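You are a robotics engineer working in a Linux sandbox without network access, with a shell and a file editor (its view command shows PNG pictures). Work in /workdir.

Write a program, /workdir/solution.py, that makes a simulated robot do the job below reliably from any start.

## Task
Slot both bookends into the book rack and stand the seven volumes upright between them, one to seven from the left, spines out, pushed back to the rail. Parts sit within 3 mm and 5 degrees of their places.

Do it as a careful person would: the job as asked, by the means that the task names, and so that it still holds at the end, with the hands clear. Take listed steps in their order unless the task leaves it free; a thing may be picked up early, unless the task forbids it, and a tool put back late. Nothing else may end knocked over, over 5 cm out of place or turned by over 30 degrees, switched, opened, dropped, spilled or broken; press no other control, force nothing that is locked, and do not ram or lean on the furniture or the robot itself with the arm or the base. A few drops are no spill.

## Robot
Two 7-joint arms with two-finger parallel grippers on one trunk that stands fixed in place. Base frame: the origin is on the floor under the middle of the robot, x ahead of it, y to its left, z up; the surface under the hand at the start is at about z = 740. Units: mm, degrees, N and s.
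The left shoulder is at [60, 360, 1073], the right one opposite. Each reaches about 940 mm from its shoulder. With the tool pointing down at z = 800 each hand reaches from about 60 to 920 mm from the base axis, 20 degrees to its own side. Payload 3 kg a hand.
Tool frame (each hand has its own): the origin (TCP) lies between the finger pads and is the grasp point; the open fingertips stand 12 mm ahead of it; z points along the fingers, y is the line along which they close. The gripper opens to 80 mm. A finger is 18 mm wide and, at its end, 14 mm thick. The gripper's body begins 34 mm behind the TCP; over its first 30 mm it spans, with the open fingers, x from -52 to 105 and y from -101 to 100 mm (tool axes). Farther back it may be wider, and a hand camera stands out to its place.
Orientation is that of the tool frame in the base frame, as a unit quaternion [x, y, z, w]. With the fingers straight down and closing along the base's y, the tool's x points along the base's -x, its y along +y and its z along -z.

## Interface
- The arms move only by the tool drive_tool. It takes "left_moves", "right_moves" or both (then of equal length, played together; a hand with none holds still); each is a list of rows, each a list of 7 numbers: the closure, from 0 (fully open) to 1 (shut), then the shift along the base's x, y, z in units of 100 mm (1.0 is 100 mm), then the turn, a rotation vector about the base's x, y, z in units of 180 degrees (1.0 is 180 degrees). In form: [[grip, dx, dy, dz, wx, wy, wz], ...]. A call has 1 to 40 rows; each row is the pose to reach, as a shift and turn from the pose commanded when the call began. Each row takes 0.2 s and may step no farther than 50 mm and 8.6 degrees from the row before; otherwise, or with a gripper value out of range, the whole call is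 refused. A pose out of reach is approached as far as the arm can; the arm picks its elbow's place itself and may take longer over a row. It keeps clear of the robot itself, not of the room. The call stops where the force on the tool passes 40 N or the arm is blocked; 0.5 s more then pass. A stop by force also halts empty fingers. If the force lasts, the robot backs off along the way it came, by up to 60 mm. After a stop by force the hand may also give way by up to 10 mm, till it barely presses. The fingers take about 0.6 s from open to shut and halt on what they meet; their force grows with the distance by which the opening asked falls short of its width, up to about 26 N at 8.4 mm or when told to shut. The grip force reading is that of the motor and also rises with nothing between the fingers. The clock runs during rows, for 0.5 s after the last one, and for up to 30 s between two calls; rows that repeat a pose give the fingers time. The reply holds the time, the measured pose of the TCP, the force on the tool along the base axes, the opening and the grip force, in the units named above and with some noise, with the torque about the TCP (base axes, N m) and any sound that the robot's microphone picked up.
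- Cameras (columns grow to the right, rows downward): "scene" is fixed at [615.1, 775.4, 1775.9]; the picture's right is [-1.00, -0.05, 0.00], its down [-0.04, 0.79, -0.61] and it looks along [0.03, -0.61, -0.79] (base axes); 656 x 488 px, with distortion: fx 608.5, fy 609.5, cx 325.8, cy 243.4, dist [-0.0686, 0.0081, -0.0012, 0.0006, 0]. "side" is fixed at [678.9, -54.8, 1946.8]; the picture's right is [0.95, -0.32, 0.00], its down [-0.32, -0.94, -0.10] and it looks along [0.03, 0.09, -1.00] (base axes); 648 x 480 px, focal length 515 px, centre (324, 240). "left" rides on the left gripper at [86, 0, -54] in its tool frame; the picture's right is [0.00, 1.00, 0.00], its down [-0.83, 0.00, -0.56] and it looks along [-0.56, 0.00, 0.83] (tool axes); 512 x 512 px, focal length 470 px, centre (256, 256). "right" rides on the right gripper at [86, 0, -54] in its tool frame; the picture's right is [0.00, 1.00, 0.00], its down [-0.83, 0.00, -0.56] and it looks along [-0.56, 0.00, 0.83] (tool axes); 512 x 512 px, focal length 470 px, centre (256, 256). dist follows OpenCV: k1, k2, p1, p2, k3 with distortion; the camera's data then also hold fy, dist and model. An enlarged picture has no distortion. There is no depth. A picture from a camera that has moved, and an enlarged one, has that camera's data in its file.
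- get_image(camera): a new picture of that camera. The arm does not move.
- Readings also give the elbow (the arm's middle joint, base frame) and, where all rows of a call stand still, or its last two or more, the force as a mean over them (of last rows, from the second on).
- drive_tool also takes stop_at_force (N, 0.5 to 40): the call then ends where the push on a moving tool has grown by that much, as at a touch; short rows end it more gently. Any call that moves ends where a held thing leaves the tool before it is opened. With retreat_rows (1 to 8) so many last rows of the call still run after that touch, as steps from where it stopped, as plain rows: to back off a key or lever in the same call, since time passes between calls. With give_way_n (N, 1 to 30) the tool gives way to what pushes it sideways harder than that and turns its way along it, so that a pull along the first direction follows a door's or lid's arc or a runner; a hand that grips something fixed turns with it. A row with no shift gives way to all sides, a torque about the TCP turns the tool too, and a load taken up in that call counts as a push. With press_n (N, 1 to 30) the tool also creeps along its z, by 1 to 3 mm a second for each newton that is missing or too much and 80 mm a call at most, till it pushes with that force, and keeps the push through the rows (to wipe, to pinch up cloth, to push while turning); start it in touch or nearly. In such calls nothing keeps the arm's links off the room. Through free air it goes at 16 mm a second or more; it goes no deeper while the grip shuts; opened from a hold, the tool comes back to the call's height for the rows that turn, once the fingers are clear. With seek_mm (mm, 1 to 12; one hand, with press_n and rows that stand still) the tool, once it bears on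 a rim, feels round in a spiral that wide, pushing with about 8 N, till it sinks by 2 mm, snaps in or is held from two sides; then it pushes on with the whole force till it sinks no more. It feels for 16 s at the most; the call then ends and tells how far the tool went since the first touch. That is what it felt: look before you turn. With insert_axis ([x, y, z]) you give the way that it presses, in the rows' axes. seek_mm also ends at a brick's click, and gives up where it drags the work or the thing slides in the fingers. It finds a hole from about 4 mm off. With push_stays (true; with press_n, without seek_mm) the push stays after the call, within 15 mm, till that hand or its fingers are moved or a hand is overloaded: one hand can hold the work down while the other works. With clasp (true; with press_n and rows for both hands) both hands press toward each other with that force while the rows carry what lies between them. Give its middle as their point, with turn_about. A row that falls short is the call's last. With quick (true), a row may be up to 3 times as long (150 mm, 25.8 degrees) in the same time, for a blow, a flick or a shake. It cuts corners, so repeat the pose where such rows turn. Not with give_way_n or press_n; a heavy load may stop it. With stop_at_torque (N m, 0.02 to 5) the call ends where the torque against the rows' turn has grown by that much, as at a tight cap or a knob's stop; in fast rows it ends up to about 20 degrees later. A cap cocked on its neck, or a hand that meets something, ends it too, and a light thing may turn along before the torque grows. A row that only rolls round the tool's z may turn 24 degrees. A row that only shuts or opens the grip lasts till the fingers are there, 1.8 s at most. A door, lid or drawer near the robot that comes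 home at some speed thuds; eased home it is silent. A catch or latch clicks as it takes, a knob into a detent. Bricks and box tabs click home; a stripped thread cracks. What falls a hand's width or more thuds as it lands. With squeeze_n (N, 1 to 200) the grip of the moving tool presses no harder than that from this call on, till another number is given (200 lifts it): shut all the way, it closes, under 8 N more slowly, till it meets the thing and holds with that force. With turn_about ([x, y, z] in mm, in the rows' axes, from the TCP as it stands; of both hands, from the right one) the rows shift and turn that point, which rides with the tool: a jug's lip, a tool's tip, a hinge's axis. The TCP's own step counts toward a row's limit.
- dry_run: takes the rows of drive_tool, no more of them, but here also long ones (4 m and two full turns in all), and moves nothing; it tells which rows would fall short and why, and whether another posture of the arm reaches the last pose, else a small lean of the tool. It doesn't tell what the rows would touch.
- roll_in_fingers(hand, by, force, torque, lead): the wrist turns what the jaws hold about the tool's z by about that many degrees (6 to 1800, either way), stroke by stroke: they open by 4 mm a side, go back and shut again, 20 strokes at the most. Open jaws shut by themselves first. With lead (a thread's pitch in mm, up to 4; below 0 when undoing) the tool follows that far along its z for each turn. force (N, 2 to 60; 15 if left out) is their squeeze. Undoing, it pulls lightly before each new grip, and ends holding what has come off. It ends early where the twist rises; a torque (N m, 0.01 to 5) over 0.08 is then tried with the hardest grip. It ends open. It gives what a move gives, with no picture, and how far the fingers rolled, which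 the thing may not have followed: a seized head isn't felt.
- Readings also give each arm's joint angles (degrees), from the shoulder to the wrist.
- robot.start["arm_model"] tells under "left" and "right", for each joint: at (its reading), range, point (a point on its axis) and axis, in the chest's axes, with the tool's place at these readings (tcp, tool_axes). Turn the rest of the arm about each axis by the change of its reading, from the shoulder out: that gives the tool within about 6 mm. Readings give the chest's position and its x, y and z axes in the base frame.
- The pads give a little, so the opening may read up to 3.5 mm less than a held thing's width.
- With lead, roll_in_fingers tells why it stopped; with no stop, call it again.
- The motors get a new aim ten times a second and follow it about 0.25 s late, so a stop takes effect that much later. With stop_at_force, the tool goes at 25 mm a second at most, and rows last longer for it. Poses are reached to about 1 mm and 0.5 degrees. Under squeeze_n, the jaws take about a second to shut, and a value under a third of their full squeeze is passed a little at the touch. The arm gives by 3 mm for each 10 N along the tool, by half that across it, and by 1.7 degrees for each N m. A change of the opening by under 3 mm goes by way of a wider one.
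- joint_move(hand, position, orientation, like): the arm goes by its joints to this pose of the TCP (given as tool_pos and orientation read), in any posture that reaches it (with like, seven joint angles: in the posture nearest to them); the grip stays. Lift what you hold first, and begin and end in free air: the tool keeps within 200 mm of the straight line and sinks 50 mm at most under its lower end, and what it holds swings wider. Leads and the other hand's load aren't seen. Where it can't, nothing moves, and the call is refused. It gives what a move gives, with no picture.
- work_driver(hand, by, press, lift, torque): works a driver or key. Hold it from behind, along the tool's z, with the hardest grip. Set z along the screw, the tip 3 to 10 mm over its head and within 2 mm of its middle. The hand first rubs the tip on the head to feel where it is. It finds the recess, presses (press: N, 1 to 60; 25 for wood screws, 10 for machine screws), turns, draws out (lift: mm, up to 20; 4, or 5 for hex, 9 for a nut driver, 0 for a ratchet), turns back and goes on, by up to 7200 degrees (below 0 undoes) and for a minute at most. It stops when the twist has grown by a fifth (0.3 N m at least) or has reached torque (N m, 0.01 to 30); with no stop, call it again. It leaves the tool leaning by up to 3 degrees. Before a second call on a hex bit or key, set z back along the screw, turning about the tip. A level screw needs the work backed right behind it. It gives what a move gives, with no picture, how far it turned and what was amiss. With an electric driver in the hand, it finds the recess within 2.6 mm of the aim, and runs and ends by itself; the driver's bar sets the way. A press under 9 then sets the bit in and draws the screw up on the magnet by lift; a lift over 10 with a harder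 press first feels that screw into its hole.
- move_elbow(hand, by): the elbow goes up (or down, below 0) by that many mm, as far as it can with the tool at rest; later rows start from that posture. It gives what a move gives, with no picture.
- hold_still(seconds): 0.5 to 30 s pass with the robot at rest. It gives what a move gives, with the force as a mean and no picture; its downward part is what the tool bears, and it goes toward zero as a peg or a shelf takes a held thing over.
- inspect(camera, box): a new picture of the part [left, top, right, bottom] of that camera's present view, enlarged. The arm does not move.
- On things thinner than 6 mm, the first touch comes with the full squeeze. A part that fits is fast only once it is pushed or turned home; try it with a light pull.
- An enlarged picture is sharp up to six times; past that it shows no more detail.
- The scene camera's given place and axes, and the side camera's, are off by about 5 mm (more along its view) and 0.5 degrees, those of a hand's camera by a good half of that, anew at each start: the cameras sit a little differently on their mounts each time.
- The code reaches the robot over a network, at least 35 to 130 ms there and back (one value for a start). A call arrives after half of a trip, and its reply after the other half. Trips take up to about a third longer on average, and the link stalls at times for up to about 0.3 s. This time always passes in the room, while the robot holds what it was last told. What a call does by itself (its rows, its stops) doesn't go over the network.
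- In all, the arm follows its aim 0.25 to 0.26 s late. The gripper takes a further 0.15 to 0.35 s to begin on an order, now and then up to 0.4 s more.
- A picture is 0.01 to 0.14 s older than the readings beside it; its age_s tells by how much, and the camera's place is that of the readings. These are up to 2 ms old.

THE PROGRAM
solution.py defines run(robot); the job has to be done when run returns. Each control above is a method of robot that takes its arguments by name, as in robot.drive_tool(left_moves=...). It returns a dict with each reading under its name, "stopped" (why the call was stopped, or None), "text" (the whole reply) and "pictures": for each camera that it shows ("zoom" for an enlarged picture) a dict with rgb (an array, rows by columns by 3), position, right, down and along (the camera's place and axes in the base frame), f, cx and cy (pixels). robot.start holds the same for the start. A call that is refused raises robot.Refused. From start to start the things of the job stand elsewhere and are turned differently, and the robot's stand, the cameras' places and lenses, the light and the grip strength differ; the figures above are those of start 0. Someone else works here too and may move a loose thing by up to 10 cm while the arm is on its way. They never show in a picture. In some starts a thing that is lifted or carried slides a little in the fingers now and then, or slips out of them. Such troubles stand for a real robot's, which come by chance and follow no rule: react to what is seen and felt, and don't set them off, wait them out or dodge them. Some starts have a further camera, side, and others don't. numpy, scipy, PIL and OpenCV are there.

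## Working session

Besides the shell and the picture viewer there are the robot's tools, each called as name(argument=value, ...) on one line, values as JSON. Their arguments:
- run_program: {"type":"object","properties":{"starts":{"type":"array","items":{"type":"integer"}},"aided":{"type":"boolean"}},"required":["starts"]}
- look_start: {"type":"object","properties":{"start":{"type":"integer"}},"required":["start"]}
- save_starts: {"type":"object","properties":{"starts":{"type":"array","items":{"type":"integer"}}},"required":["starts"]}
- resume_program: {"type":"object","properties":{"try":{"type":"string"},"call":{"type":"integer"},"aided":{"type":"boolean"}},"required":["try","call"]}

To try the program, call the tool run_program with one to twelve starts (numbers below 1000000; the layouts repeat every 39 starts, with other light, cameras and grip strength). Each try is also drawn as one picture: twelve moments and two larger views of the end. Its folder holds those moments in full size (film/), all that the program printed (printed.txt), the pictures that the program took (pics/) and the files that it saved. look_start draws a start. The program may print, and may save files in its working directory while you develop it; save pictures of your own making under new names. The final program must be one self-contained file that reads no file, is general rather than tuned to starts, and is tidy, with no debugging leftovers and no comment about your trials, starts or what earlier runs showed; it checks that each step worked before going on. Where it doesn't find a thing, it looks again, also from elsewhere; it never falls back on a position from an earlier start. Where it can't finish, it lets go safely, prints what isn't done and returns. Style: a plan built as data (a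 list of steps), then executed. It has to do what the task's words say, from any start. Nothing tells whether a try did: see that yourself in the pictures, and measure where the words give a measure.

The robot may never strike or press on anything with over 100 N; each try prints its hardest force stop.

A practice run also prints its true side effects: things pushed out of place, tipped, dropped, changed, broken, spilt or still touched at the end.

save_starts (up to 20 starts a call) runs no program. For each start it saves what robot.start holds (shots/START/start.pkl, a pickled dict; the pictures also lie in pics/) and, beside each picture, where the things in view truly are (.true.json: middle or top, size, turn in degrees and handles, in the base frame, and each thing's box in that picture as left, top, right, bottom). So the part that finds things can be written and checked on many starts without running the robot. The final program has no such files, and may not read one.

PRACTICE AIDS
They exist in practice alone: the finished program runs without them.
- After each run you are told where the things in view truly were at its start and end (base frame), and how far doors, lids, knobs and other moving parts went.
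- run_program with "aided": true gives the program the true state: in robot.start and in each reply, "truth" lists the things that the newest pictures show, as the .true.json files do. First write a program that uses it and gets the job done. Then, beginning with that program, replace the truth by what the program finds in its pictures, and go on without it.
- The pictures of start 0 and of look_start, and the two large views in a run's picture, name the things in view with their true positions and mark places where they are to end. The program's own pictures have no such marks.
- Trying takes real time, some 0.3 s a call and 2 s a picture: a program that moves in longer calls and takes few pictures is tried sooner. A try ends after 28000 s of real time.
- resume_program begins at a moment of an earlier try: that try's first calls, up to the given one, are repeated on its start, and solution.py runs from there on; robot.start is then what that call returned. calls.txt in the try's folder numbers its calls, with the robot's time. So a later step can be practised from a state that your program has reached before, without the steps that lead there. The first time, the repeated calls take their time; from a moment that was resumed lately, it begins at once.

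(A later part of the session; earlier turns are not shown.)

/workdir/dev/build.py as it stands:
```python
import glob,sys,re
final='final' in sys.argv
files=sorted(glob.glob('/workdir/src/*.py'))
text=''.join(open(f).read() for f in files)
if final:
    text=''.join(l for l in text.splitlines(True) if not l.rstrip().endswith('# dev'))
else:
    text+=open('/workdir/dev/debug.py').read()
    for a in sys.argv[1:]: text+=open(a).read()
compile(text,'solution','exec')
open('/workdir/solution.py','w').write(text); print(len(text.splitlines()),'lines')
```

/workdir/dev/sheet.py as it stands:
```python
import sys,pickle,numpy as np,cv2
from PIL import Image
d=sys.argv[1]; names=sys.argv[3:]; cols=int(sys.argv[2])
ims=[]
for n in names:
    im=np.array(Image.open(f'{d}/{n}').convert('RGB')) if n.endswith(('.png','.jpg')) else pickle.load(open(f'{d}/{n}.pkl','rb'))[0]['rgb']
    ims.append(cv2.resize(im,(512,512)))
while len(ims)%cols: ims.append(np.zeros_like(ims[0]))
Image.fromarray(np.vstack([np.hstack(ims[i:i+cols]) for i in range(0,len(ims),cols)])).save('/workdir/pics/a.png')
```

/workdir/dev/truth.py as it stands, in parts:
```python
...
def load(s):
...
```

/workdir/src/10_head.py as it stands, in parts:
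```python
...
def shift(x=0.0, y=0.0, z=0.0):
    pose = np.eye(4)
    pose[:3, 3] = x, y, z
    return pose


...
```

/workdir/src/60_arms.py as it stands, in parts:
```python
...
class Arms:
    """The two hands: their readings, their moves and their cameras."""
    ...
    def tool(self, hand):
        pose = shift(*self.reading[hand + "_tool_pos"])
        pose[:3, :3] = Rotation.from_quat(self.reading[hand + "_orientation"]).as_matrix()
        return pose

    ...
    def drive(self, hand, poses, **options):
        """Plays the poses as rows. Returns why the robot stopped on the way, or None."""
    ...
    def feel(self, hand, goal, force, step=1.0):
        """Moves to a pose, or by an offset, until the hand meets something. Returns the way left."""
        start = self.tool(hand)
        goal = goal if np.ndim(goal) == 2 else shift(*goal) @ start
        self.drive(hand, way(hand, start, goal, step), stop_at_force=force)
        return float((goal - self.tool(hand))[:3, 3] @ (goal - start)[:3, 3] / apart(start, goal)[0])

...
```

run_program(starts=[26,1,2,9], aided=true)

```text
start 26: the program ran to its end; ended at 554 s after 298 calls; force stops 0; side effects: set volume is still touched; picture: runs/014_start26/film.png
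truly, at the start (base frame, mm): book rack middle [697.0, -42.0, 774.0], turned -91.0 degrees; slot-in bookend middle [654.0, 330.0, 830.0], turned -81.0 degrees; teal volume middle [662.0, 279.0, 800.0], turned -81.0 degrees; orange volume middle [670.0, 231.0, 800.0], turned -81.0 degrees; purple volume middle [677.0, 183.0, 800.0], turned -81.0 degrees; yellow volume middle [607.0, -216.0, 800.0], turned -80.0 degrees; blue volume middle [616.0, -264.0, 800.0], turned -80.0 degrees; red volume middle [625.0, -312.0, 800.0], turned -80.0 degrees; green volume middle [634.0, -361.0, 800.0], turned -80.0 degrees; slot-in bookend middle [643.0, -411.0, 830.0], turned -80.0 degrees; small book holder middle [666.0, 255.0, 755.0], turned -81.0 degrees; long book holder middle [625.0, -312.0, 755.0], turned -80.0 degrees; book card middle [800.0, -305.0, 740.0]
truly, at the end (base frame, mm): book rack middle [697.0, -42.0, 774.0], turned -91.0 degrees; slot-in bookend middle [698.0, 42.0, 830.0], turned -91.0 degrees; teal volume middle [662.0, 279.0, 800.0], turned -81.0 degrees; orange volume middle [699.0, 6.0, 843.0], turned -91.0 degrees; purple volume middle [677.0, 183.0, 800.0], turned -81.0 degrees; yellow volume middle [698.0, -22.0, 844.0], turned -91.0 degrees; blue volume middle [616.0, -264.0, 800.0], turned -80.0 degrees; red volume middle [699.0, 27.0, 843.0], turned -91.0 degrees; green volume middle [689.0, -45.0, 993.0], turned -89.0 degrees; slot-in bookend middle [694.0, -127.0, 830.0], turned -91.0 degrees; long book holder middle [625.0, -312.0, 755.0], turned -80.0 degrees; small book holder middle [666.0, 255.0, 755.0], turned -81.0 degrees; book card middle [800.0, -305.0, 740.0]
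truly, parts that move: workbook cover turns from 0 (shut) to 175 (open) degrees: -0 at the start, -0 to -0 on the way, -0 at the end
could not stand volume 4 volume 4 met something on its way down

start 1: the program ran to its end; ended at 464 s after 242 calls; force stops 0; side effects: set volume is still touched; set volume is still touched; picture: runs/014_start1/film.png
truly, at the start (base frame, mm): book rack middle [805.0, 46.0, 774.0], turned 123.0 degrees; slot-in bookend middle [703.0, 384.0, 830.0], turned -85.0 degrees; teal volume middle [707.0, 333.0, 800.0], turned -85.0 degrees; orange volume middle [712.0, 284.0, 800.0], turned -85.0 degrees; purple volume middle [716.0, 236.0, 800.0], turned -85.0 degrees; yellow volume middle [650.0, -155.0, 800.0], turned -101.0 degrees; blue volume middle [640.0, -203.0, 800.0], turned -101.0 degrees; red volume middle [631.0, -251.0, 800.0], turned -101.0 degrees; green volume middle [621.0, -299.0, 800.0], turned -101.0 degrees; slot-in bookend middle [611.0, -349.0, 830.0], turned -101.0 degrees; long book holder middle [631.0, -251.0, 755.0], turned -101.0 degrees; book card middle [800.0, -255.0, 740.0]; small book holder middle [709.0, 309.0, 755.0], turned -85.0 degrees; ink pad middle [830.0, -400.0, 748.0], turned -90.0 degrees; book card middle [910.0, -245.0, 740.0]; rubber stamp middle [800.0, -500.0, 779.0], turned -82.0 degrees
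truly, at the end (base frame, mm): book rack middle [711.0, 39.0, 774.0], turned -85.0 degrees; slot-in bookend middle [703.0, 123.0, 830.0], turned -85.0 degrees; teal volume middle [707.0, 333.0, 800.0], turned -85.0 degrees; orange volume middle [684.0, 84.0, 860.0], turned -85.0 degrees; purple volume middle [716.0, 236.0, 800.0], turned -85.0 degrees; yellow volume middle [650.0, -155.0, 800.0], turned -101.0 degrees; blue volume middle [640.0, -203.0, 800.0], turned -101.0 degrees; red volume middle [691.0, 108.0, 843.0], turned -85.0 degrees; green volume middle [621.0, -299.0, 800.0], turned -101.0 degrees; slot-in bookend middle [718.0, -45.0, 830.0], turned -85.0 degrees; small book holder middle [709.0, 309.0, 755.0], turned -85.0 degrees; long book holder middle [631.0, -251.0, 755.0], turned -101.0 degrees; book card middle [800.0, -255.0, 740.0]
truly, parts that move: essay book cover turns from 0 (shut) to 175 (open) degrees: -0 at the start, -0 to -0 on the way, -0 at the end; psychology book cover turns from 0 (shut) to 175 (open) degrees: -0 at the start, -0 to -0 on the way, -0 at the end; open book front half turns from 0 (shut) to 190 (open) degrees: 200.8 at the start, 200.8 to 200.8 on the way, 200.8 at the end; open book front binding turns from -3 (shut) to 46 (open) degrees: 40.6 at the start, 40.6 to 40.6 on the way, 40.6 at the end; workbook cover turns from 0 (shut) to 175 (open) degrees: -0 at the start, -0 to -0 on the way, -0 at the end; open book back binding turns from -3 (shut) to 46 (open) degrees: 40.6 at the start, 40.6 to 40.6 on the way, 40.6 at the end; bookkeeping textbook cover turns from 0 (shut) to 175 (open) degrees: -0 at the start, -0 to -0 on the way, -0 at the end; teal textbook cover turns from 0 (shut) to 175 (open) degrees: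 -0 at the start, -0 to -0 on the way, -0 at the end
could not stand volume 2 volume 2 met something on its way down

start 2: the program ran to its end; ended at 110 s after 56 calls; force stops 0; side effects: none; picture: runs/014_start2/film.png
truly, at the start (base frame, mm): book rack middle [781.0, -63.0, 774.0], turned 118.0 degrees; slot-in bookend middle [575.0, 283.0, 830.0], turned -87.0 degrees; teal volume middle [578.0, 232.0, 800.0], turned -87.0 degrees; orange volume middle [580.0, 183.0, 800.0], turned -87.0 degrees; purple volume middle [583.0, 134.0, 800.0], turned -87.0 degrees; yellow volume middle [527.0, -178.0, 800.0], turned -81.0 degrees; blue volume middle [535.0, -227.0, 800.0], turned -81.0 degrees; red volume middle [543.0, -275.0, 800.0], turned -81.0 degrees; green volume middle [551.0, -323.0, 800.0], turned -81.0 degrees; slot-in bookend middle [559.0, -374.0, 830.0], turned -81.0 degrees; long book holder middle [543.0, -275.0, 755.0], turned -81.0 degrees; small book holder middle [579.0, 208.0, 755.0], turned -87.0 degrees; book card middle [750.0, -355.0, 740.0]
truly, at the end (base frame, mm): book rack middle [751.0, -111.0, 774.0], turned 118.0 degrees; slot-in bookend middle [575.0, 283.0, 830.0], turned -87.0 degrees; teal volume middle [578.0, 232.0, 800.0], turned -87.0 degrees; orange volume middle [580.0, 183.0, 800.0], turned -87.0 degrees; purple volume middle [583.0, 134.0, 800.0], turned -87.0 degrees; yellow volume middle [527.0, -178.0, 800.0], turned -81.0 degrees; blue volume middle [535.0, -227.0, 800.0], turned -81.0 degrees; red volume middle [543.0, -275.0, 800.0], turned -81.0 degrees; green volume middle [551.0, -323.0, 800.0], turned -81.0 degrees; slot-in bookend middle [559.0, -374.0, 830.0],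 turned -81.0 degrees; long book holder middle [543.0, -275.0, 755.0], turned -81.0 degrees; book card middle [750.0, -355.0, 740.0]; book card middle [860.0, -345.0, 740.0]; bookkeeping textbook cover middle [1055.0, -113.0, 769.0], turned to -0.0 degrees (shut 0.0, open 175.0); bookkeeping textbook middle [1055.0, -116.0, 755.0], turned -82.0 degrees; psychology book middle [1061.0, -121.0, 784.0], turned -73.0 degrees
truly, parts that move: essay book cover turns from 0 (shut) to 175 (open) degrees: -0 at the start, -0 to -0 on the way, -0 at the end; psychology book cover turns from 0 (shut) to 175 (open) degrees: -0 at the start, -0 to -0 on the way, -0 at the end; open book front half turns from 0 (shut) to 190 (open) degrees: 200.8 at the start, 200.8 to 200.8 on the way, 200.8 at the end; open book front binding turns from -3 (shut) to 46 (open) degrees: 40.6 at the start, 40.6 to 40.6 on the way, 40.6 at the end; open book back binding turns from -3 (shut) to 46 (open) degrees: 40.6 at the start, 40.6 to 40.6 on the way, 40.6 at the end; workbook cover turns from 0 (shut) to 175 (open) degrees: -0 at the start, -0 to -0 on the way, -0 at the end; bookkeeping textbook cover turns from 0 (shut) to 175 (open) degrees: -0 at the start, -0 to -0 on the way, -0 at the end
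could not set the rack within reach the hand did not get the rail

start 9: the program ran to its end; ended at 436 s after 238 calls; force stops 0; side effects: set volume is still touched; set volume is still touched; picture: runs/014_start9/film.png
truly, at the start (base frame, mm): book rack middle [616.0, 15.0, 774.0], turned 135.0 degrees; slot-in bookend middle [545.0, 380.0, 830.0], turned -89.0 degrees; teal volume middle [546.0, 329.0, 800.0], turned -89.0 degrees; orange volume middle [547.0, 280.0, 800.0], turned -89.0 degrees; purple volume middle [548.0, 231.0, 800.0], turned -89.0 degrees; yellow volume middle [502.0, -185.0, 800.0], turned -82.0 degrees; blue volume middle [508.0, -233.0, 800.0], turned -82.0 degrees; red volume middle [515.0, -282.0, 800.0], turned -82.0 degrees; green volume middle [521.0, -331.0, 800.0], turned -82.0 degrees; slot-in bookend middle [528.0, -381.0, 830.0], turned -82.0 degrees; long book holder middle [515.0, -282.0, 755.0], turned -82.0 degrees; small book holder middle [546.0, 304.0, 755.0], turned -89.0 degrees; book card middle [700.0, -255.0, 740.0]; ink pad middle [730.0, -400.0, 748.0], turned -90.0 degrees; book card middle [810.0, -245.0, 740.0]; rubber stamp middle [700.0, -500.0, 779.0], turned -82.0 degrees
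truly, at the end (base frame, mm): book rack middle [620.0, 15.0, 774.0], turned -89.0 degrees; slot-in bookend middle [619.0, 99.0, 830.0], turned -89.0 degrees; teal volume middle [546.0, 329.0, 800.0], turned -89.0 degrees; orange volume middle [599.0, 64.0, 860.0], turned -89.0 degrees; purple volume middle [548.0, 231.0, 800.0], turned -89.0 degrees; yellow volume middle [502.0, -185.0, 800.0], turned -82.0 degrees; blue volume middle [508.0, -233.0, 800.0], turned -82.0 degrees; red volume middle [604.0, 85.0, 843.0], turned -89.0 degrees; green volume middle [521.0, -330.0, 800.0], turned -82.0 degrees; slot-in bookend middle [621.0, -69.0, 830.0], turned -89.0 degrees; small book holder middle [546.0, 304.0, 755.0], turned -89.0 degrees; long book holder middle [515.0, -282.0, 755.0], turned -82.0 degrees; book card middle [700.0, -255.0, 740.0]; book card middle [810.0, -245.0, 740.0]
truly, parts that move: open book front half turns from 0 (shut) to 190 (open) degrees: 200.8 at the start, 200.8 to 200.8 on the way, 200.8 at the end; bookkeeping textbook cover turns from 0 (shut) to 175 (open) degrees: -0 at the start, -0 to -0 on the way, -0 at the end; psychology book cover turns from 0 (shut) to 175 (open) degrees: -0 at the start, -0 to -0 on the way, -0 at the end; essay book cover turns from 0 (shut) to 175 (open) degrees: -0 at the start, -0 to -0 on the way, -0 at the end; open book front binding turns from -3 (shut) to 46 (open) degrees: 40.6 at the start, 40.6 to 40.6 on the way, 40.6 at the end; workbook cover turns from 0 (shut) to 175 (open) degrees: -0 at the start, -0 to -0 on the way, -0 at the end
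could not stand volume 2 volume 2 met something on its way down
```

```bash
cd /workdir; sed -n '/slot the left/,$p' runs/014_start26/log.txt | cut -c1-150; for s in 1 9; do echo; sed -n '/stand volume 1/,$p' runs/014_start$s/log.txt | cut -c1-150; grep -h 'insert\|tip' runs/014_start$s/log.txt; done
```

```text
[81 c50] == slot the left bookend
[89 c55] bookend left 26.09 MISS [ 0.3 -1.1  0.4] yaw -0.2 tilt 1
[101 c61]   pick left -0.50 1.90 [-0.3, -1.9, -0.1] [-0.2, -0.02, -0.05]
[108 c66]   rack [-0.1  0.6 -0. ] 1.00 MISS [-0.6  0.4  0. ] yaw -0.1 tilt 0
[114 c69]   tip -0.79 1.00 MISS [0.7 0.9 0.2] yaw -0.3 tilt 0
[114 c69]   rack [ 0.  -0.7 -0.2] 1.00 MISS [-1.3  0.4  0. ] yaw -0.3 tilt 0
[129 c75]   insert 0 2.80 18.83 [0.6, 0.1, -1.3] [0.0, -0.09, 0.02]
[134 c78] == slot the right bookend
[144 c85] bookend right 25.18 MISS [-0.1  1.5  0.4] yaw 0.3 tilt 1
[157 c91]   pick right -0.30 2.10 [0.2, 0.7, -0.6] [0.11, 0.02, 0.02]
[164 c96]   rack [0.3 0.5 0.2] 1.00 MISS [-0.8  0.1  0. ] yaw -0.1 tilt 0
[170 c99]   tip -0.32 1.25 MISS [1.3 0.4 0.1] yaw -0.4 tilt 0
[170 c99]   rack [ 0.  -0.5  0.2] 1.00 MISS [-1.3  0.1  0. ] yaw 0.1 tilt 0
[185 c104]   insert 0 3.10 19.30 [1.7, -0.7, -0.4] [-0.04, -0.13, -0.02]
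[190 c107] == stand volume 1
[197 c114] volume 1 0.91 [ 0.7 -0.6  0. ] MISS [-0.1  0.3  0.5] yaw 0.4 tilt 90
[207 c119]   pick 1 -1.90 21.80 [-0.1, -0.6, 0.3] [0.0, -0.02, -0.02]
[217 c124]   hold 0.64 [-1.4 -0.7  0.8  2.7 -1.5 -0. ] 21.80 MISS [-1.   0.9  3.2] yaw 1.0 tilt 45
[229 c129]   pass -0.59 21.70 [5.4, 0.2, -0.2] [-0.11, 0.06, -0.11]
[246 c136]   hold 0.98 [-0.8  4.5 -1.8 -2.5 -0.  -0. ] 21.70 MISS [-0.3  0.7 -1. ] yaw 0.1 tilt 2
[246 c136]   rack [-0.2  0.7 -0.2] 1.00 MISS [-0.6  0.3  0. ] yaw -0.1 tilt 0
[271 c149]   down 2.50 [ 0.5 -0.1 -0.9] [0.4, 0.0, 0.3] [0.0, 0.13, 0.0]
[285 c154]   push 0.63 [-2.1, -0.4, -0.3]
[290 c159]   rack [-0.  -0.6  0.2] 1.00 MISS [-1.2  0.3  0. ] yaw 0.1 tilt 0
[290 c159]   stands 1 0.97 [ 0.9 -0.2  0.1] MISS [-0.9  1.2 -0. ] yaw 0.1 tilt 0
[290 c159] == stand volume 2
[295 c163] volume 2 0.86 [-0.2  0.3 -0.1] MISS [-0.6  0.7  0.5] yaw -0.2 tilt 90
[306 c170]   pick 2 1.00 18.70 [0.3, -1.0, 0.0] [-0.01, -0.03, 0.0]
[316 c176]   hold 0.95 [-0.6  1.4  1.   1.8 -0.  -0. ] 18.70 MISS [ 0.7 -3.1  1.4] yaw -0.0 tilt 45
[329 c180]   pass 1.10 19.00 [-2.8, 0.0, 0.5] [0.06, 0.01, 0.05]
[346 c188]   hold 0.97 [-0.4  2.6 -4.2 -2.7  0.2 -0. ] 19.00 MISS [ 1.8  0.9 -2.4] yaw 0.1 tilt 2
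[346 c188]   rack [-0.4  0.2 -0.2] 1.00 MISS [-1.   0.7  0. ] yaw -0.1 tilt 0
[368 c196]   down 2.60 [-0.3 -0.7 -1.6] [0.6, -0.1, -0.5] [0.01, 0.07, 0.0]
[381 c201]   push 0.90 [-0.9, 0.2, 0.4]
[386 c206]   rack [ 0.2 -1.   0.1] 1.00 MISS [-2.   0.6  0. ] yaw -0.1 tilt 0
[386 c206]   stands 1 0.97 [0.3 0.5 0.1] MISS [-0.7  1.  -0. ] yaw -0.1 tilt 0
[386 c206]   stands 2 0.96 [-0.2 -1.9  0.1] MISS [-0.5  0.2 -0. ] yaw -0.1 tilt 0
[386 c206] == stand volume 3
[391 c210] volume 3 0.88 [ 1.  -0.1  0.1] MISS [0.1 0.8 0.5] yaw 0.3 tilt 90
[402 c217]   pick 3 -1.00 25.80 [-0.1, -1.5, -0.8] [-0.02, 0.05, 0.01]
[412 c222]   hold 0.71 [ 1.1  2.8 -0.2 -1.9  1.5 -0. ] 25.80 MISS [ 1.3  1.  -2.7] yaw -1.0 tilt 45
[424 c226]   pass 1.36 26.20 [-3.3, -0.1, -0.5] [0.0, -0.04, 0.09]
[441 c234]   hold 0.96 [-1.  -4.8 -2.8  1.8  0.   0. ] 26.00 MISS [ 0.1  1.2 -1.9] yaw 0.1 tilt 2
[441 c234]   rack [ 0.2  1.2 -0.1] 1.00 MISS [-0.7  0.3  0. ] yaw -0.2 tilt 0
[465 c245]   down 2.50 [-0.4 -0.3 -1.5] [0.0, 0.2, 3.9] [0.12, 0.2, 0.0]
[479 c250]   push 0.96 [-2.2, -0.2, 0.5]
[484 c255]   rack [ 0.2 -0.6  0.2] 1.00 MISS [-1.4  0.1  0. ] yaw 0.0 tilt 0
[484 c255]   stands 1 0.97 [ 0.1 -0.3  0. ] MISS [-1.   0.8  0. ] yaw 0.0 tilt 0
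[484 c255]   stands 2 0.97 [ 0.1 -0.4  0. ] MISS [-0.4  0.5  0. ] yaw 0.0 tilt 0
[484 c255]   stands 3 0.97 [ 0.2 -0.7  0. ] MISS [-1.2  1.1  0. ] yaw 0.0 tilt 0
[484 c255] == stand volume 4
[493 c261] volume 4 0.88 [ 1.1 -0.4 -0.2] MISS [-0.1  1.4  0.5] yaw 0.1 tilt 90
[507 c272]   pick 4 -1.20 20.90 [0.4, -0.1, -0.9] [-0.04, -0.01, 0.06]
[517 c277]   hold 0.70 [-1.5 -2.9  4.5 13.2 -1.5 -0.2] 20.90 MISS [-1.6  6.9 12.8] yaw 0.7 tilt 45
[528 c281]   pass -1.30 21.00 [1.3, 1.2, 0.3] [0.05, 0.04, -0.01]
[544 c289]   hold 0.86 [-0.6 10.5  1.5  0.2  0.1  0. ] 21.00 MISS [-4.3 -1.4  7.6] yaw -2.1 tilt 3
[544 c289]   rack [ 0.2  0.8 -0.1] 1.00 MISS [-0.6 -0.1  0. ] yaw -0.1 tilt 0

[288 c153] == stand volume 1
[296 c160] volume 1 0.90 [-0.  -0.1  0.2] MISS [-0.8 -0.2  0.5] yaw -0.2 tilt 90
[306 c165]   pick 1 0.70 21.80 [0.4, 0.5, 0.3] [0.05, -0.02, -0.01]
[317 c171]   hold 0.67 [-0.2 -0.5  0.4  3.7 -1.5 -0.1] 21.80 MISS [-0.5  1.5  2.2] yaw 1.0 tilt 45
[329 c175]   pass 1.34 22.20 [0.3, 0.3, 0.3] [-0.01, 0.08, 0.0]
[346 c183]   hold 0.98 [ 0.6  5.8 -3.5 -4.8  0.1 -0. ] 22.10 MISS [ 1.  -1.  -1.9] yaw 0.0 tilt 4
[346 c183]   rack [-0.6  0.6 -0.2] 1.00 MISS [-0.6  0.4  0. ] yaw -0.1 tilt 0
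[370 c193]   down 3.00 [ 0.5  0.5 -1.1] [0.0, 0.2, 1.0] [0.01, 0.08, -0.01]
[381 c198]   push 16.69 [-0.7, -0.2, 1.1]
[387 c203]   rack [-0.1 -1.2  0.2] 1.00 MISS [-1.8  0.4  0. ] yaw 0.1 tilt 0
[387 c203]   stands 1 0.48 [-3.3 -0.6  0. ] MISS [11.7  4.2  0. ] yaw 0.1 tilt 0
[387 c203] == stand volume 2
[393 c208] volume 2 0.84 [ 1.2  0.2 -0.1] MISS [-0.6 -0.2  0.5] yaw 0.1 tilt 90
[408 c218]   pick 2 0.30 19.10 [0.0, -0.2, 0.9] [0.0, 0.0, -0.06]
[419 c224]   hold 0.95 [ 0.7  3.   7.4  4.3 -1.1 -0. ] 19.10 MISS [-0.2 -9.   4.9] yaw 0.9 tilt 45
[430 c228]   pass -0.36 18.80 [-0.1, 0.3, 1.7] [0.03, 0.02, -0.03]
[449 c237]   hold 0.96 [-0.1  0.8 -7.6 -4.6  0.5 -0. ] 18.80 MISS [-0.5 -0.4 -0.4] yaw 0.1 tilt 4
[449 c237]   rack [ 0.4  1.4 -0.1] 1.00 MISS [-0.4  0.1  0. ] yaw -0.0 tilt 0
[203 c108]   tip 0.85 1.00 MISS [ 1.2 -0.8 -0.3] yaw -0.2 tilt 0
[222 c116]   insert 0 4.40 18.95 [1.5, 0.6, -2.6] [-0.03, -0.14, 0.04]
[266 c143]   tip 0.42 0.75 MISS [1.3 0.1 0.3] yaw 0.0 tilt 0
[283 c150]   insert 0 4.10 19.00 [1.1, -0.8, -2.5] [0.0, -0.04, -0.02]

[271 c150] == stand volume 1
[278 c156] volume 1 0.91 [-0.2  0.3 -0.1] MISS [-0.4  1.1  0.5] yaw -0.4 tilt 90
[287 c161]   pick 1 -0.80 21.90 [0.6, -2.1, 1.4] [-0.12, -0.05, 0.06]
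[297 c166]   hold 0.64 [-1.5 -0.3  1.   3.5 -1.4 -0.1] 21.90 MISS [-1.9  2.   2.1] yaw 1.0 tilt 45
[309 c170]   pass -0.01 22.10 [6.5, 1.1, -0.3] [-0.03, 0.07, -0.11]
[327 c179]   hold 0.98 [-0.   4.8 -1.7 -3.8  0.2 -0. ] 22.10 MISS [ 1.  -0.3 -0.5] yaw -0.4 tilt 4
[327 c179]   rack [-0.3  0.3 -0.2] 1.00 MISS [-0.1  0.9  0. ] yaw -0.4 tilt 0
[351 c192]   down 4.50 [ 0.2  0.6 -0.3] [-0.1, 0.4, 0.4] [0.0, 0.12, 0.0]
[362 c197]   push 19.19 [-0.5, 0.6, -0.8]
[367 c202]   rack [-0.1 -0.4 -0.1] 1.00 MISS [-0.5  1.   0. ] yaw -0.5 tilt 0
[367 c202]   stands 1 0.44 [-3.3 -3.7  0.1] MISS [12.7  4.  -0. ] yaw -0.5 tilt 0
[367 c202] == stand volume 2
[371 c206] volume 2 0.85 [-0.1 -0.4  0. ] MISS [-0.1 -0.   0.5] yaw 0.3 tilt 90
[380 c211]   pick 2 -0.70 19.00 [1.7, -2.2, -0.3] [-0.08, 0.0, -0.01]
[390 c216]   hold 0.95 [1.1 1.6 7.4 5.4 0.7 0. ] 19.00 MISS [-0.9 -9.3  6.9] yaw -0.5 tilt 45
[401 c220]   pass 0.10 18.70 [1.4, 0.1, 0.6] [-0.04, 0.05, -0.01]
[417 c228]   hold 0.97 [-0.8  4.8 -8.9 -5.4 -0.4  0. ] 18.70 MISS [ 0.9  1.3 -0.5] yaw 0.4 tilt 5
[417 c228]   rack [ 0.2 -0.1  0.1] 1.00 MISS [-0.5  0.8  0. ] yaw -0.4 tilt 0
[194 c108]   tip -0.07 1.00 MISS [ 0.9 -0.4  0.5] yaw 0.3 tilt 0
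[210 c115]   insert 0 3.20 19.20 [0.5, -0.8, -2.1] [-0.11, -0.03, -0.01]
[251 c141]   tip -1.01 1.00 MISS [ 1.   0.4 -0.4] yaw 0.1 tilt 0
[267 c147]   insert 0 3.40 19.24 [0.3, 0.1, 0.8] [0.13, 0.0, -0.02]
```

```bash
cd /workdir; sed -n '190,198p' runs/014_start9/replies.txt | cut -c1-220; ls runs/014_start9/pics | grep png | tail -9 | tr '\n' ' '; ls runs/014_start26/pics | grep png | tail -4 | tr '\n' ' '; L=($(ls runs/014_start9/pics | grep png | tail -9)); M=($(ls runs/014_start26/pics | grep png | tail -4)); python dev/sheet.py runs 3 014_start9/pics/${L[1]} 014_start9/pics/${L[2]} 014_start9/pics/${L[3]} 014_start9/pics/${L[4]} 014_start9/pics/${L[6]} 014_start26/pics/${M[1]}
```

```text
190 348.0 drive_tool  ('l', 1, [552.2, 84.0, 911.3], 'w', 22.1, 29.2, 'F', [0.1, -0.1, 0.7], 'T', [-0.01, 0.1, -0.01]) 
191 348.7 drive_tool  ('l', 1, [552.2, 84.1, 911.3], 'w', 22.1, 29.3, 'F', [0.2, -0.2, -0.1], 'T', [0.0, 0.11, -0.02]) 
192 351.4 drive_tool  ('l', 13, [553.0, 84.0, 906.8], 'w', 22.1, 29.3, 'F', [-0.1, 0.4, 0.4], 'T', [0.0, 0.12, 0.0]) stopped in row 10 (left hand): the force on the tool changed by as muc
193 353.9 drive_tool  ('l', 4, [552.1, 83.2, 905.9], 'w', 33.9, 0.1, 'F', [0.7, -0.5, 0.3], 'T', [0.01, 0.01, -0.01]) 
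194 355.2 drive_tool  ('l', 4, [516.9, 83.0, 903.8], 'w', 33.9, 0.1, 'F', [-0.1, 0.3, 0.3], 'T', [-0.03, -0.03, 0.02]) 
195 357.0 drive_tool  ('l', 4, [517.0, 83.0, 903.7], 'w', 0.0, 22.9, 'F', [0.3, 0.3, 0.0], 'T', [-0.03, 0.0, -0.02]) 
196 358.1 drive_tool  ('l', 3, [517.9, 84.5, 887.9], 'w', 0.0, 22.3, 'F', [0.7, 0.8, 0.5], 'T', [-0.02, -0.02, -0.01]) 
197 362.1 drive_tool  ('l', 28, [539.4, 84.4, 886.8], 'w', 0.0, 22.7, 'F', [-0.5, 0.6, -0.8], 'T', [-0.01, 0.0, -0.01]) stopped in row 17 (left hand): the force on the tool changed by as muc
198 363.7 drive_tool  ('l', 5, [529.0, 84.6, 890.5], 'w', 0.0, 23.0, 'F', [-1.2, 0.1, 0.5], 'T', [0.02, 0.01, 0.0]) 
169_right.png 186_right.png 197_right.png 212_left.png 237_left.png 241_left.png 252_left.png 265_right.png 276_scene.png 301_right.png 318_right.png 331_left.png 341_scene.png 
```

View /workdir/pics/a.png

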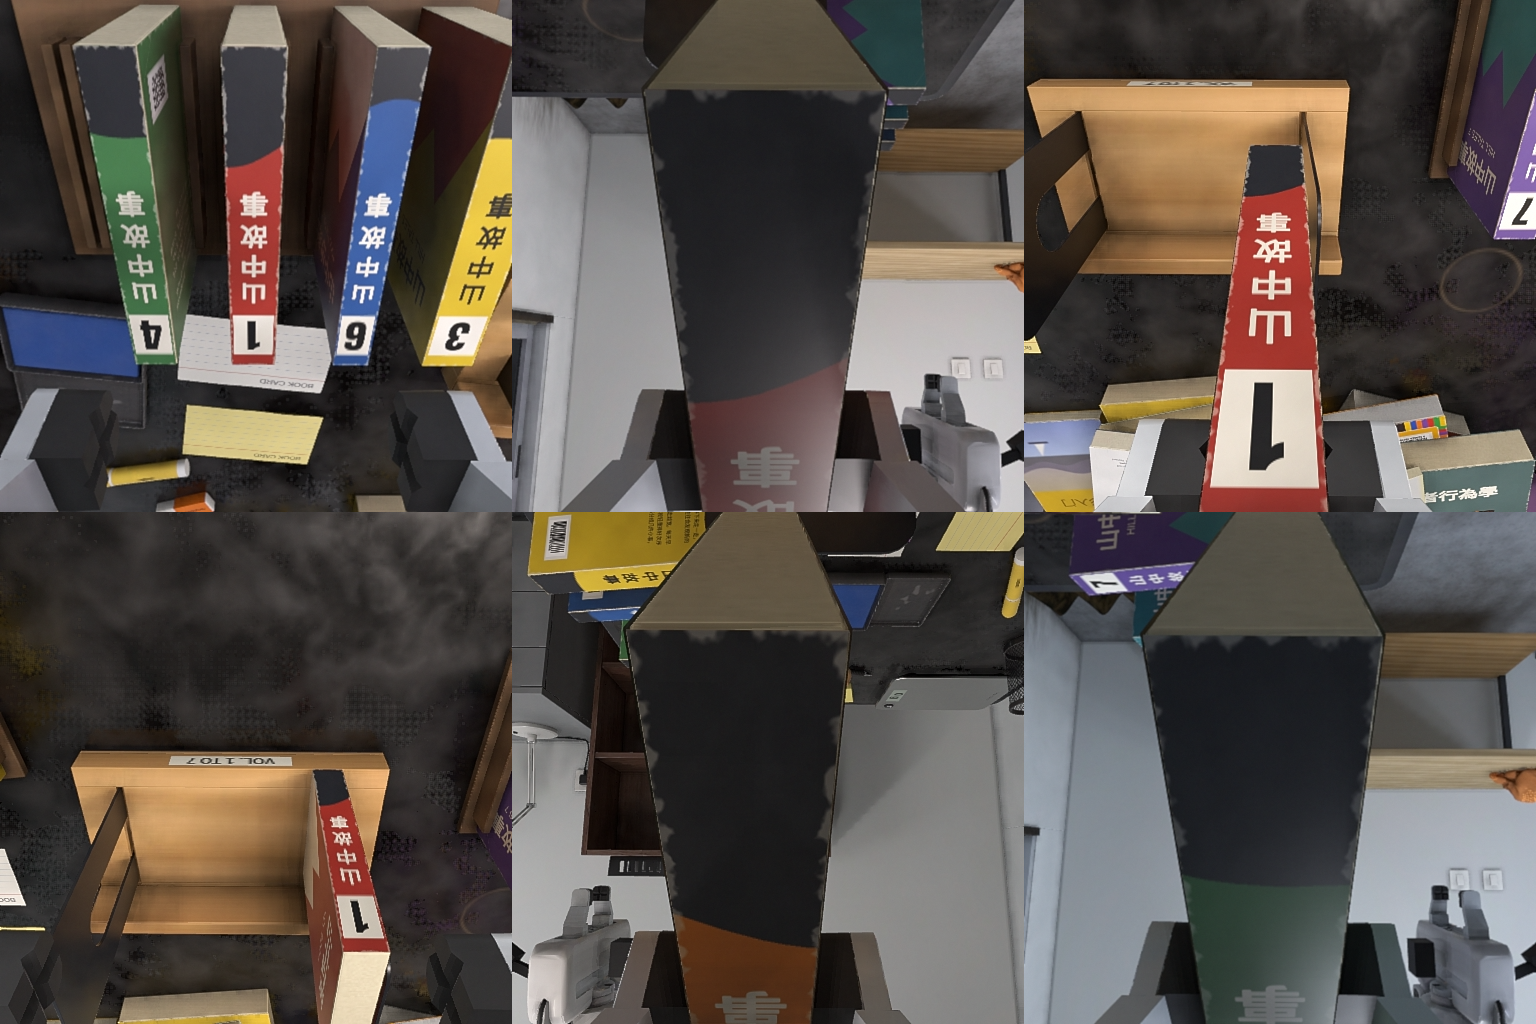

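```bash
cd /workdir; grep -n '' runs/014_start9/calls.txt | sed -n '194,199p'; cat > dev/x1.py <<'E'


def run(robot):
    a = Arms(robot); h = 'left'; a.opening[h] = 0
    a.feel(h, (14, 0.3, -1), 9, 1.5)
    for k in range(12):
        a.drive(h, [shift(1.0) @ a.tool(h)] * 4)
        print(a.tool(h)[:3, 3], a.reading[h + '_ft_force'], [t for t in [robot.get_image(camera='left')['truth']] for t in [(x['centre'], x['tilt'], x['foot_top_z']) for x in t if x['name'] == 'red volume']] if k % 4 == 3 else '')
    for k in range(6):
        a.drive(h, [shift(1.0, 0, 0.7) @ a.tool(h)] * 4)
        print('up', a.tool(h)[:3, 3], a.reading[h + '_ft_force'])
    for k in range(7):
        a.drive(h, [shift(1.5, 0, 0) @ a.tool(h)] * 4)
        print('on', a.tool(h)[:3, 3], a.reading[h + '_ft_force'])
    robot.get_image(camera='left')
E
python dev/build.py dev/x1.py
```

```text
194:194 355.2 s drive_tool
195:195 357.0 s drive_tool
196:196 358.1 s drive_tool
197:197 362.1 s drive_tool
198:198 363.7 s drive_tool
199:199 364.8 s drive_tool
1305 lines
```

resume_program(try="014_start9", call=196, aided=true)

```text
start 9: the program ran to its end; ended at 393 s after 30 calls; force stops 0; side effects: set volume is still touched; picture: runs/015_start9/film.png
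truly, at the start (base frame, mm): book rack middle [616.0, 15.0, 774.0], turned 135.0 degrees; slot-in bookend middle [545.0, 380.0, 830.0], turned -89.0 degrees; teal volume middle [546.0, 329.0, 800.0], turned -89.0 degrees; orange volume middle [547.0, 280.0, 800.0], turned -89.0 degrees; purple volume middle [548.0, 231.0, 800.0], turned -89.0 degrees; yellow volume middle [502.0, -185.0, 800.0], turned -82.0 degrees; blue volume middle [508.0, -233.0, 800.0], turned -82.0 degrees; red volume middle [515.0, -282.0, 800.0], turned -82.0 degrees; green volume middle [521.0, -331.0, 800.0], turned -82.0 degrees; slot-in bookend middle [528.0, -381.0, 830.0], turned -82.0 degrees; long book holder middle [515.0, -282.0, 755.0], turned -82.0 degrees; small book holder middle [546.0, 304.0, 755.0], turned -89.0 degrees; book card middle [700.0, -255.0, 740.0]; ink pad middle [730.0, -400.0, 748.0], turned -90.0 degrees; book card middle [810.0, -245.0, 740.0]; rubber stamp middle [700.0, -500.0, 779.0], turned -82.0 degrees
truly, at the end (base frame, mm): book rack middle [620.0, 15.0, 774.0], turned -89.0 degrees; slot-in bookend middle [619.0, 100.0, 830.0], turned -89.0 degrees; teal volume middle [546.0, 329.0, 800.0], turned -89.0 degrees; orange volume middle [547.0, 280.0, 800.0], turned -89.0 degrees; purple volume middle [548.0, 231.0, 800.0], turned -89.0 degrees; yellow volume middle [502.0, -185.0, 800.0], turned -82.0 degrees; blue volume middle [508.0, -233.0, 800.0], turned -82.0 degrees; red volume middle [621.0, 85.0, 844.0], turned -89.0 degrees; green volume middle [521.0, -330.0, 800.0], turned -82.0 degrees; slot-in bookend middle [621.0, -66.0, 831.0], turned -89.0 degrees; small book holder middle [546.0, 304.0, 755.0], turned -89.0 degrees;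 long book holder middle [515.0, -282.0, 755.0], turned -82.0 degrees; book card middle [700.0, -255.0, 740.0]; book card middle [810.0, -245.0, 740.0]
truly, parts that move: open book front half turns from 0 (shut) to 190 (open) degrees: 200.8 at the start, 200.8 to 200.8 on the way, 200.8 at the end; bookkeeping textbook cover turns from 0 (shut) to 175 (open) degrees: -0 at the start, -0 to -0 on the way, -0 at the end; psychology book cover turns from 0 (shut) to 175 (open) degrees: -0 at the start, -0 to -0 on the way, -0 at the end; essay book cover turns from 0 (shut) to 175 (open) degrees: -0 at the start, -0 to -0 on the way, -0 at the end; open book front binding turns from -3 (shut) to 46 (open) degrees: 40.6 at the start, 40.6 to 40.6 on the way, 40.6 at the end; workbook cover turns from 0 (shut) to 175 (open) degrees: -0 at the start, -0 to -0 on the way, -0 at the end
[532.5  84.9 886.1] [-0.6, 0.3, -0.8] 
[533.5  84.8 886.2] [0.9, -0.1, 0.3] 
[534.1  85.5 886.3] [0.0, 0.0, -0.4] 
[535.7  84.9 886.4] [-0.6, -0.2, 0.3] [([599.0, 85.0, 843.0], 0, [768.0, 918.0])]
[535.7  84.8 886.5] [-1.0, -0.5, 0.3] 
[537.1  84.7 886.5] [0.1, -0.1, 0.4] 
[538.4  84.8 886.5] [-0.4, 0.6, -0.1] 
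[538.7  84.  886.4] [-0.7, -0.3, 0.8] [([602.0, 85.0, 843.0], 0, [768.0, 918.0])]
[540.2  84.4 886.4] [-0.3, 0.0, -0.3] 
[540.8  85.1 886.6] [-1.1, 0.3, -0.2] 
[542.2  85.  886.7] [0.3, -0.5, 0.0] 
[543.3  85.  886.7] [-1.4, 0.3, 0.4] [([606.0, 85.0, 843.0], 0, [768.0, 918.0])]
up [543.7  84.7 887.3] [-0.3, -0.4, -1.4]
up [545.2  84.8 888.3] [-0.3, 0.4, -0.4]
up [545.2  84.8 888.3] [-0.4, 0.0, 1.0]
up [546.4  85.  889.4] [-0.6, -0.5, 0.9]
up [547.9  84.9 889.4] [-1.2, 0.2, 0.6]
up [549.2  85.  890.4] [-1.4, -0.1, 0.6]
on [550.9  85.  890.5] [-0.3, 0.3, 0.7]
on [552.4  85.1 890.2] [0.0, 0.4, -0.5]
on [553.8  85.2 890.4] [-1.3, -0.4, 0.1]
on [555.   85.3 890.4] [-0.9, 0.1, 0.1]
on [556.4  85.8 890.6] [0.1, 0.3, 0.3]
on [558.   85.6 890.6] [-1.8, 0.3, 0.7]
on [559.2  85.6 890.8] [-2.3, -0.4, -0.2]
```

```bash
cd /workdir; cat > dev/hist.py <<'E'
import sys,glob,json,numpy as np
# when did things change place between pictures
d=sys.argv[1]; last={}
for f in sorted(glob.glob(d+'/truth_*.json'),key=lambda f:int(f.split('_')[-1][:-5])):
    c=int(f.split('_')[-1][:-5])
    for t in json.load(open(f)):
        n=t['name']
        if not any(k in n for k in sys.argv[2:]): continue
        p=np.array(t['centre'])
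        if n in last and np.abs(p-last[n][1]).max()>2: print(n,'call',last[n][0],'->',c,last[n][1],p,t.get('yaw'),t.get('tilt'))
        last[n]=(c,p)
E
python dev/hist.py runs/014_start2 rack holder; tail -14 runs/014_start2/replies.txt | cut -c1-110; python dev/sheet.py runs/014_start2/film 4 $(ls runs/014_start2/film | tail -4); sed -n '/set the rack/,/slot the left/p' runs/014_start1/log.txt runs/014_start9/log.txt | cut -c1-150
```

```text
book rack call 44 -> 56 [781. -63. 774.] [ 751. -111.  774.] 118.0 0
43 79.5 drive_tool  ('r', 2, [565.1, -412.5, 1030.3], 'w', 80.0, 0.1, 'F', [-0.1, -0.4, -1.0], 'T', [-0.02, 0.
44 None get_image right 
45 80.8 drive_tool  ('l', 2, [400.5, 430.5, 1100.8], 'w', 79.7, 0.0, 'F', [-0.8, 1.0, -0.1], 'T', [0.01, -0.03
46 81.8 drive_tool  ('l', 2, [400.1, 429.3, 1099.7], 'w', 79.7, 0.0, 'F', [0.3, -0.5, 0.5], 'T', [-0.04, 0.02,
47 85.0 drive_tool  ('r', 13, [400.8, -429.8, 1100.9], 'w', 80.0, 0.1, 'F', [0.5, -0.7, -0.6], 'T', [0.02, 0.0
48 86.0 drive_tool  ('r', 2, [400.1, -430.2, 1100.0], 'w', 80.0, 0.1, 'F', [-0.9, 0.3, 0.0], 'T', [-0.01, -0.0
49 None dry_run  
50 98.3 drive_tool  ('r', 14, [669.5, -150.3, 988.4], 'w', 41.9, 0.0, 'F', [-0.5, 0.0, -0.1], 'T', [0.0, 0.03,
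51 99.7 drive_tool  ('r', 4, [726.9, -90.9, 964.3], 'w', 41.9, 0.1, 'F', [-0.6, -0.1, 0.1], 'T', [0.01, -0.01,
52 100.7 drive_tool  ('r', 2, [727.6, -90.9, 965.6], 'w', 41.9, 0.0, 'F', [-0.4, -0.3, 0.0], 'T', [0.03, 0.04,
53 102.9 drive_tool  ('r', 8, [728.3, -90.9, 837.7], 'w', 41.9, 0.0, 'F', [-0.9, -0.8, 0.0], 'T', [0.02, 0.02,
54 108.1 drive_tool  ('r', 23, [727.4, -90.0, 792.1], 'w', 41.6, 0.1, 'F', [0.7, 1.8, 1.5], 'T', [-0.03, 0.07,
55 109.9 drive_tool  ('r', 4, [727.6, -90.2, 791.6], 'w', 0.2, 17.5, 'F', [0.3, -0.4, -0.6], 'T', [-0.01, 0.03
56 None get_image scene 
[85 c48] == set the rack within reach
[89 c51] move rack left lift [ 0. 61. 52.] [-0.  0. -1.] [710.  40. 755. -85.]
[111 c57]   rail 14.30 [-1.2, -1.0, -0.3] [-0.02, -0.07, -0.01]
[126 c60]   down [709.6  40.3 743.2 -84.7] 14.50 [0.3, -0.8, -7.6] [0.0, -0.46, -0.02]
[163 c85] measure 6 [710.1  38.9 740.  -85. ] 0.99 1.00 MISS [-0.9 -0.1  0. ] yaw -0.0 tilt 0 [-1.4 -1.1  0.6  0.  -0.2  0.1] [-0.3 -3.1  3.7 -0.   0.
[163 c85] == slot the left bookend
[77 c47] == set the rack within reach
[83 c53] move rack right lift [ 0. 61. 52.] [-0.  0. -1.] [620.  15. 755. -90.]
[105 c58]   rail 14.50 [-1.4, -0.8, -0.4] [-0.03, -0.09, -0.03]
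[119 c61]   down [619.4  14.5 743.1 -89.4] 14.30 [0.0, 0.1, -3.8] [-0.07, -0.36, 0.12]
[157 c87] measure 6 [619.5  15.6 740.  -89.3] 0.99 1.00 MISS [-0.5  0.6  0. ] yaw -0.3 tilt 0 [ 2.  -3.2  3.1  0.3 -0.1 -0.3] [ 1.4  1.2  2.3  0.  -0.
[157 c87] == slot the left bookend
```

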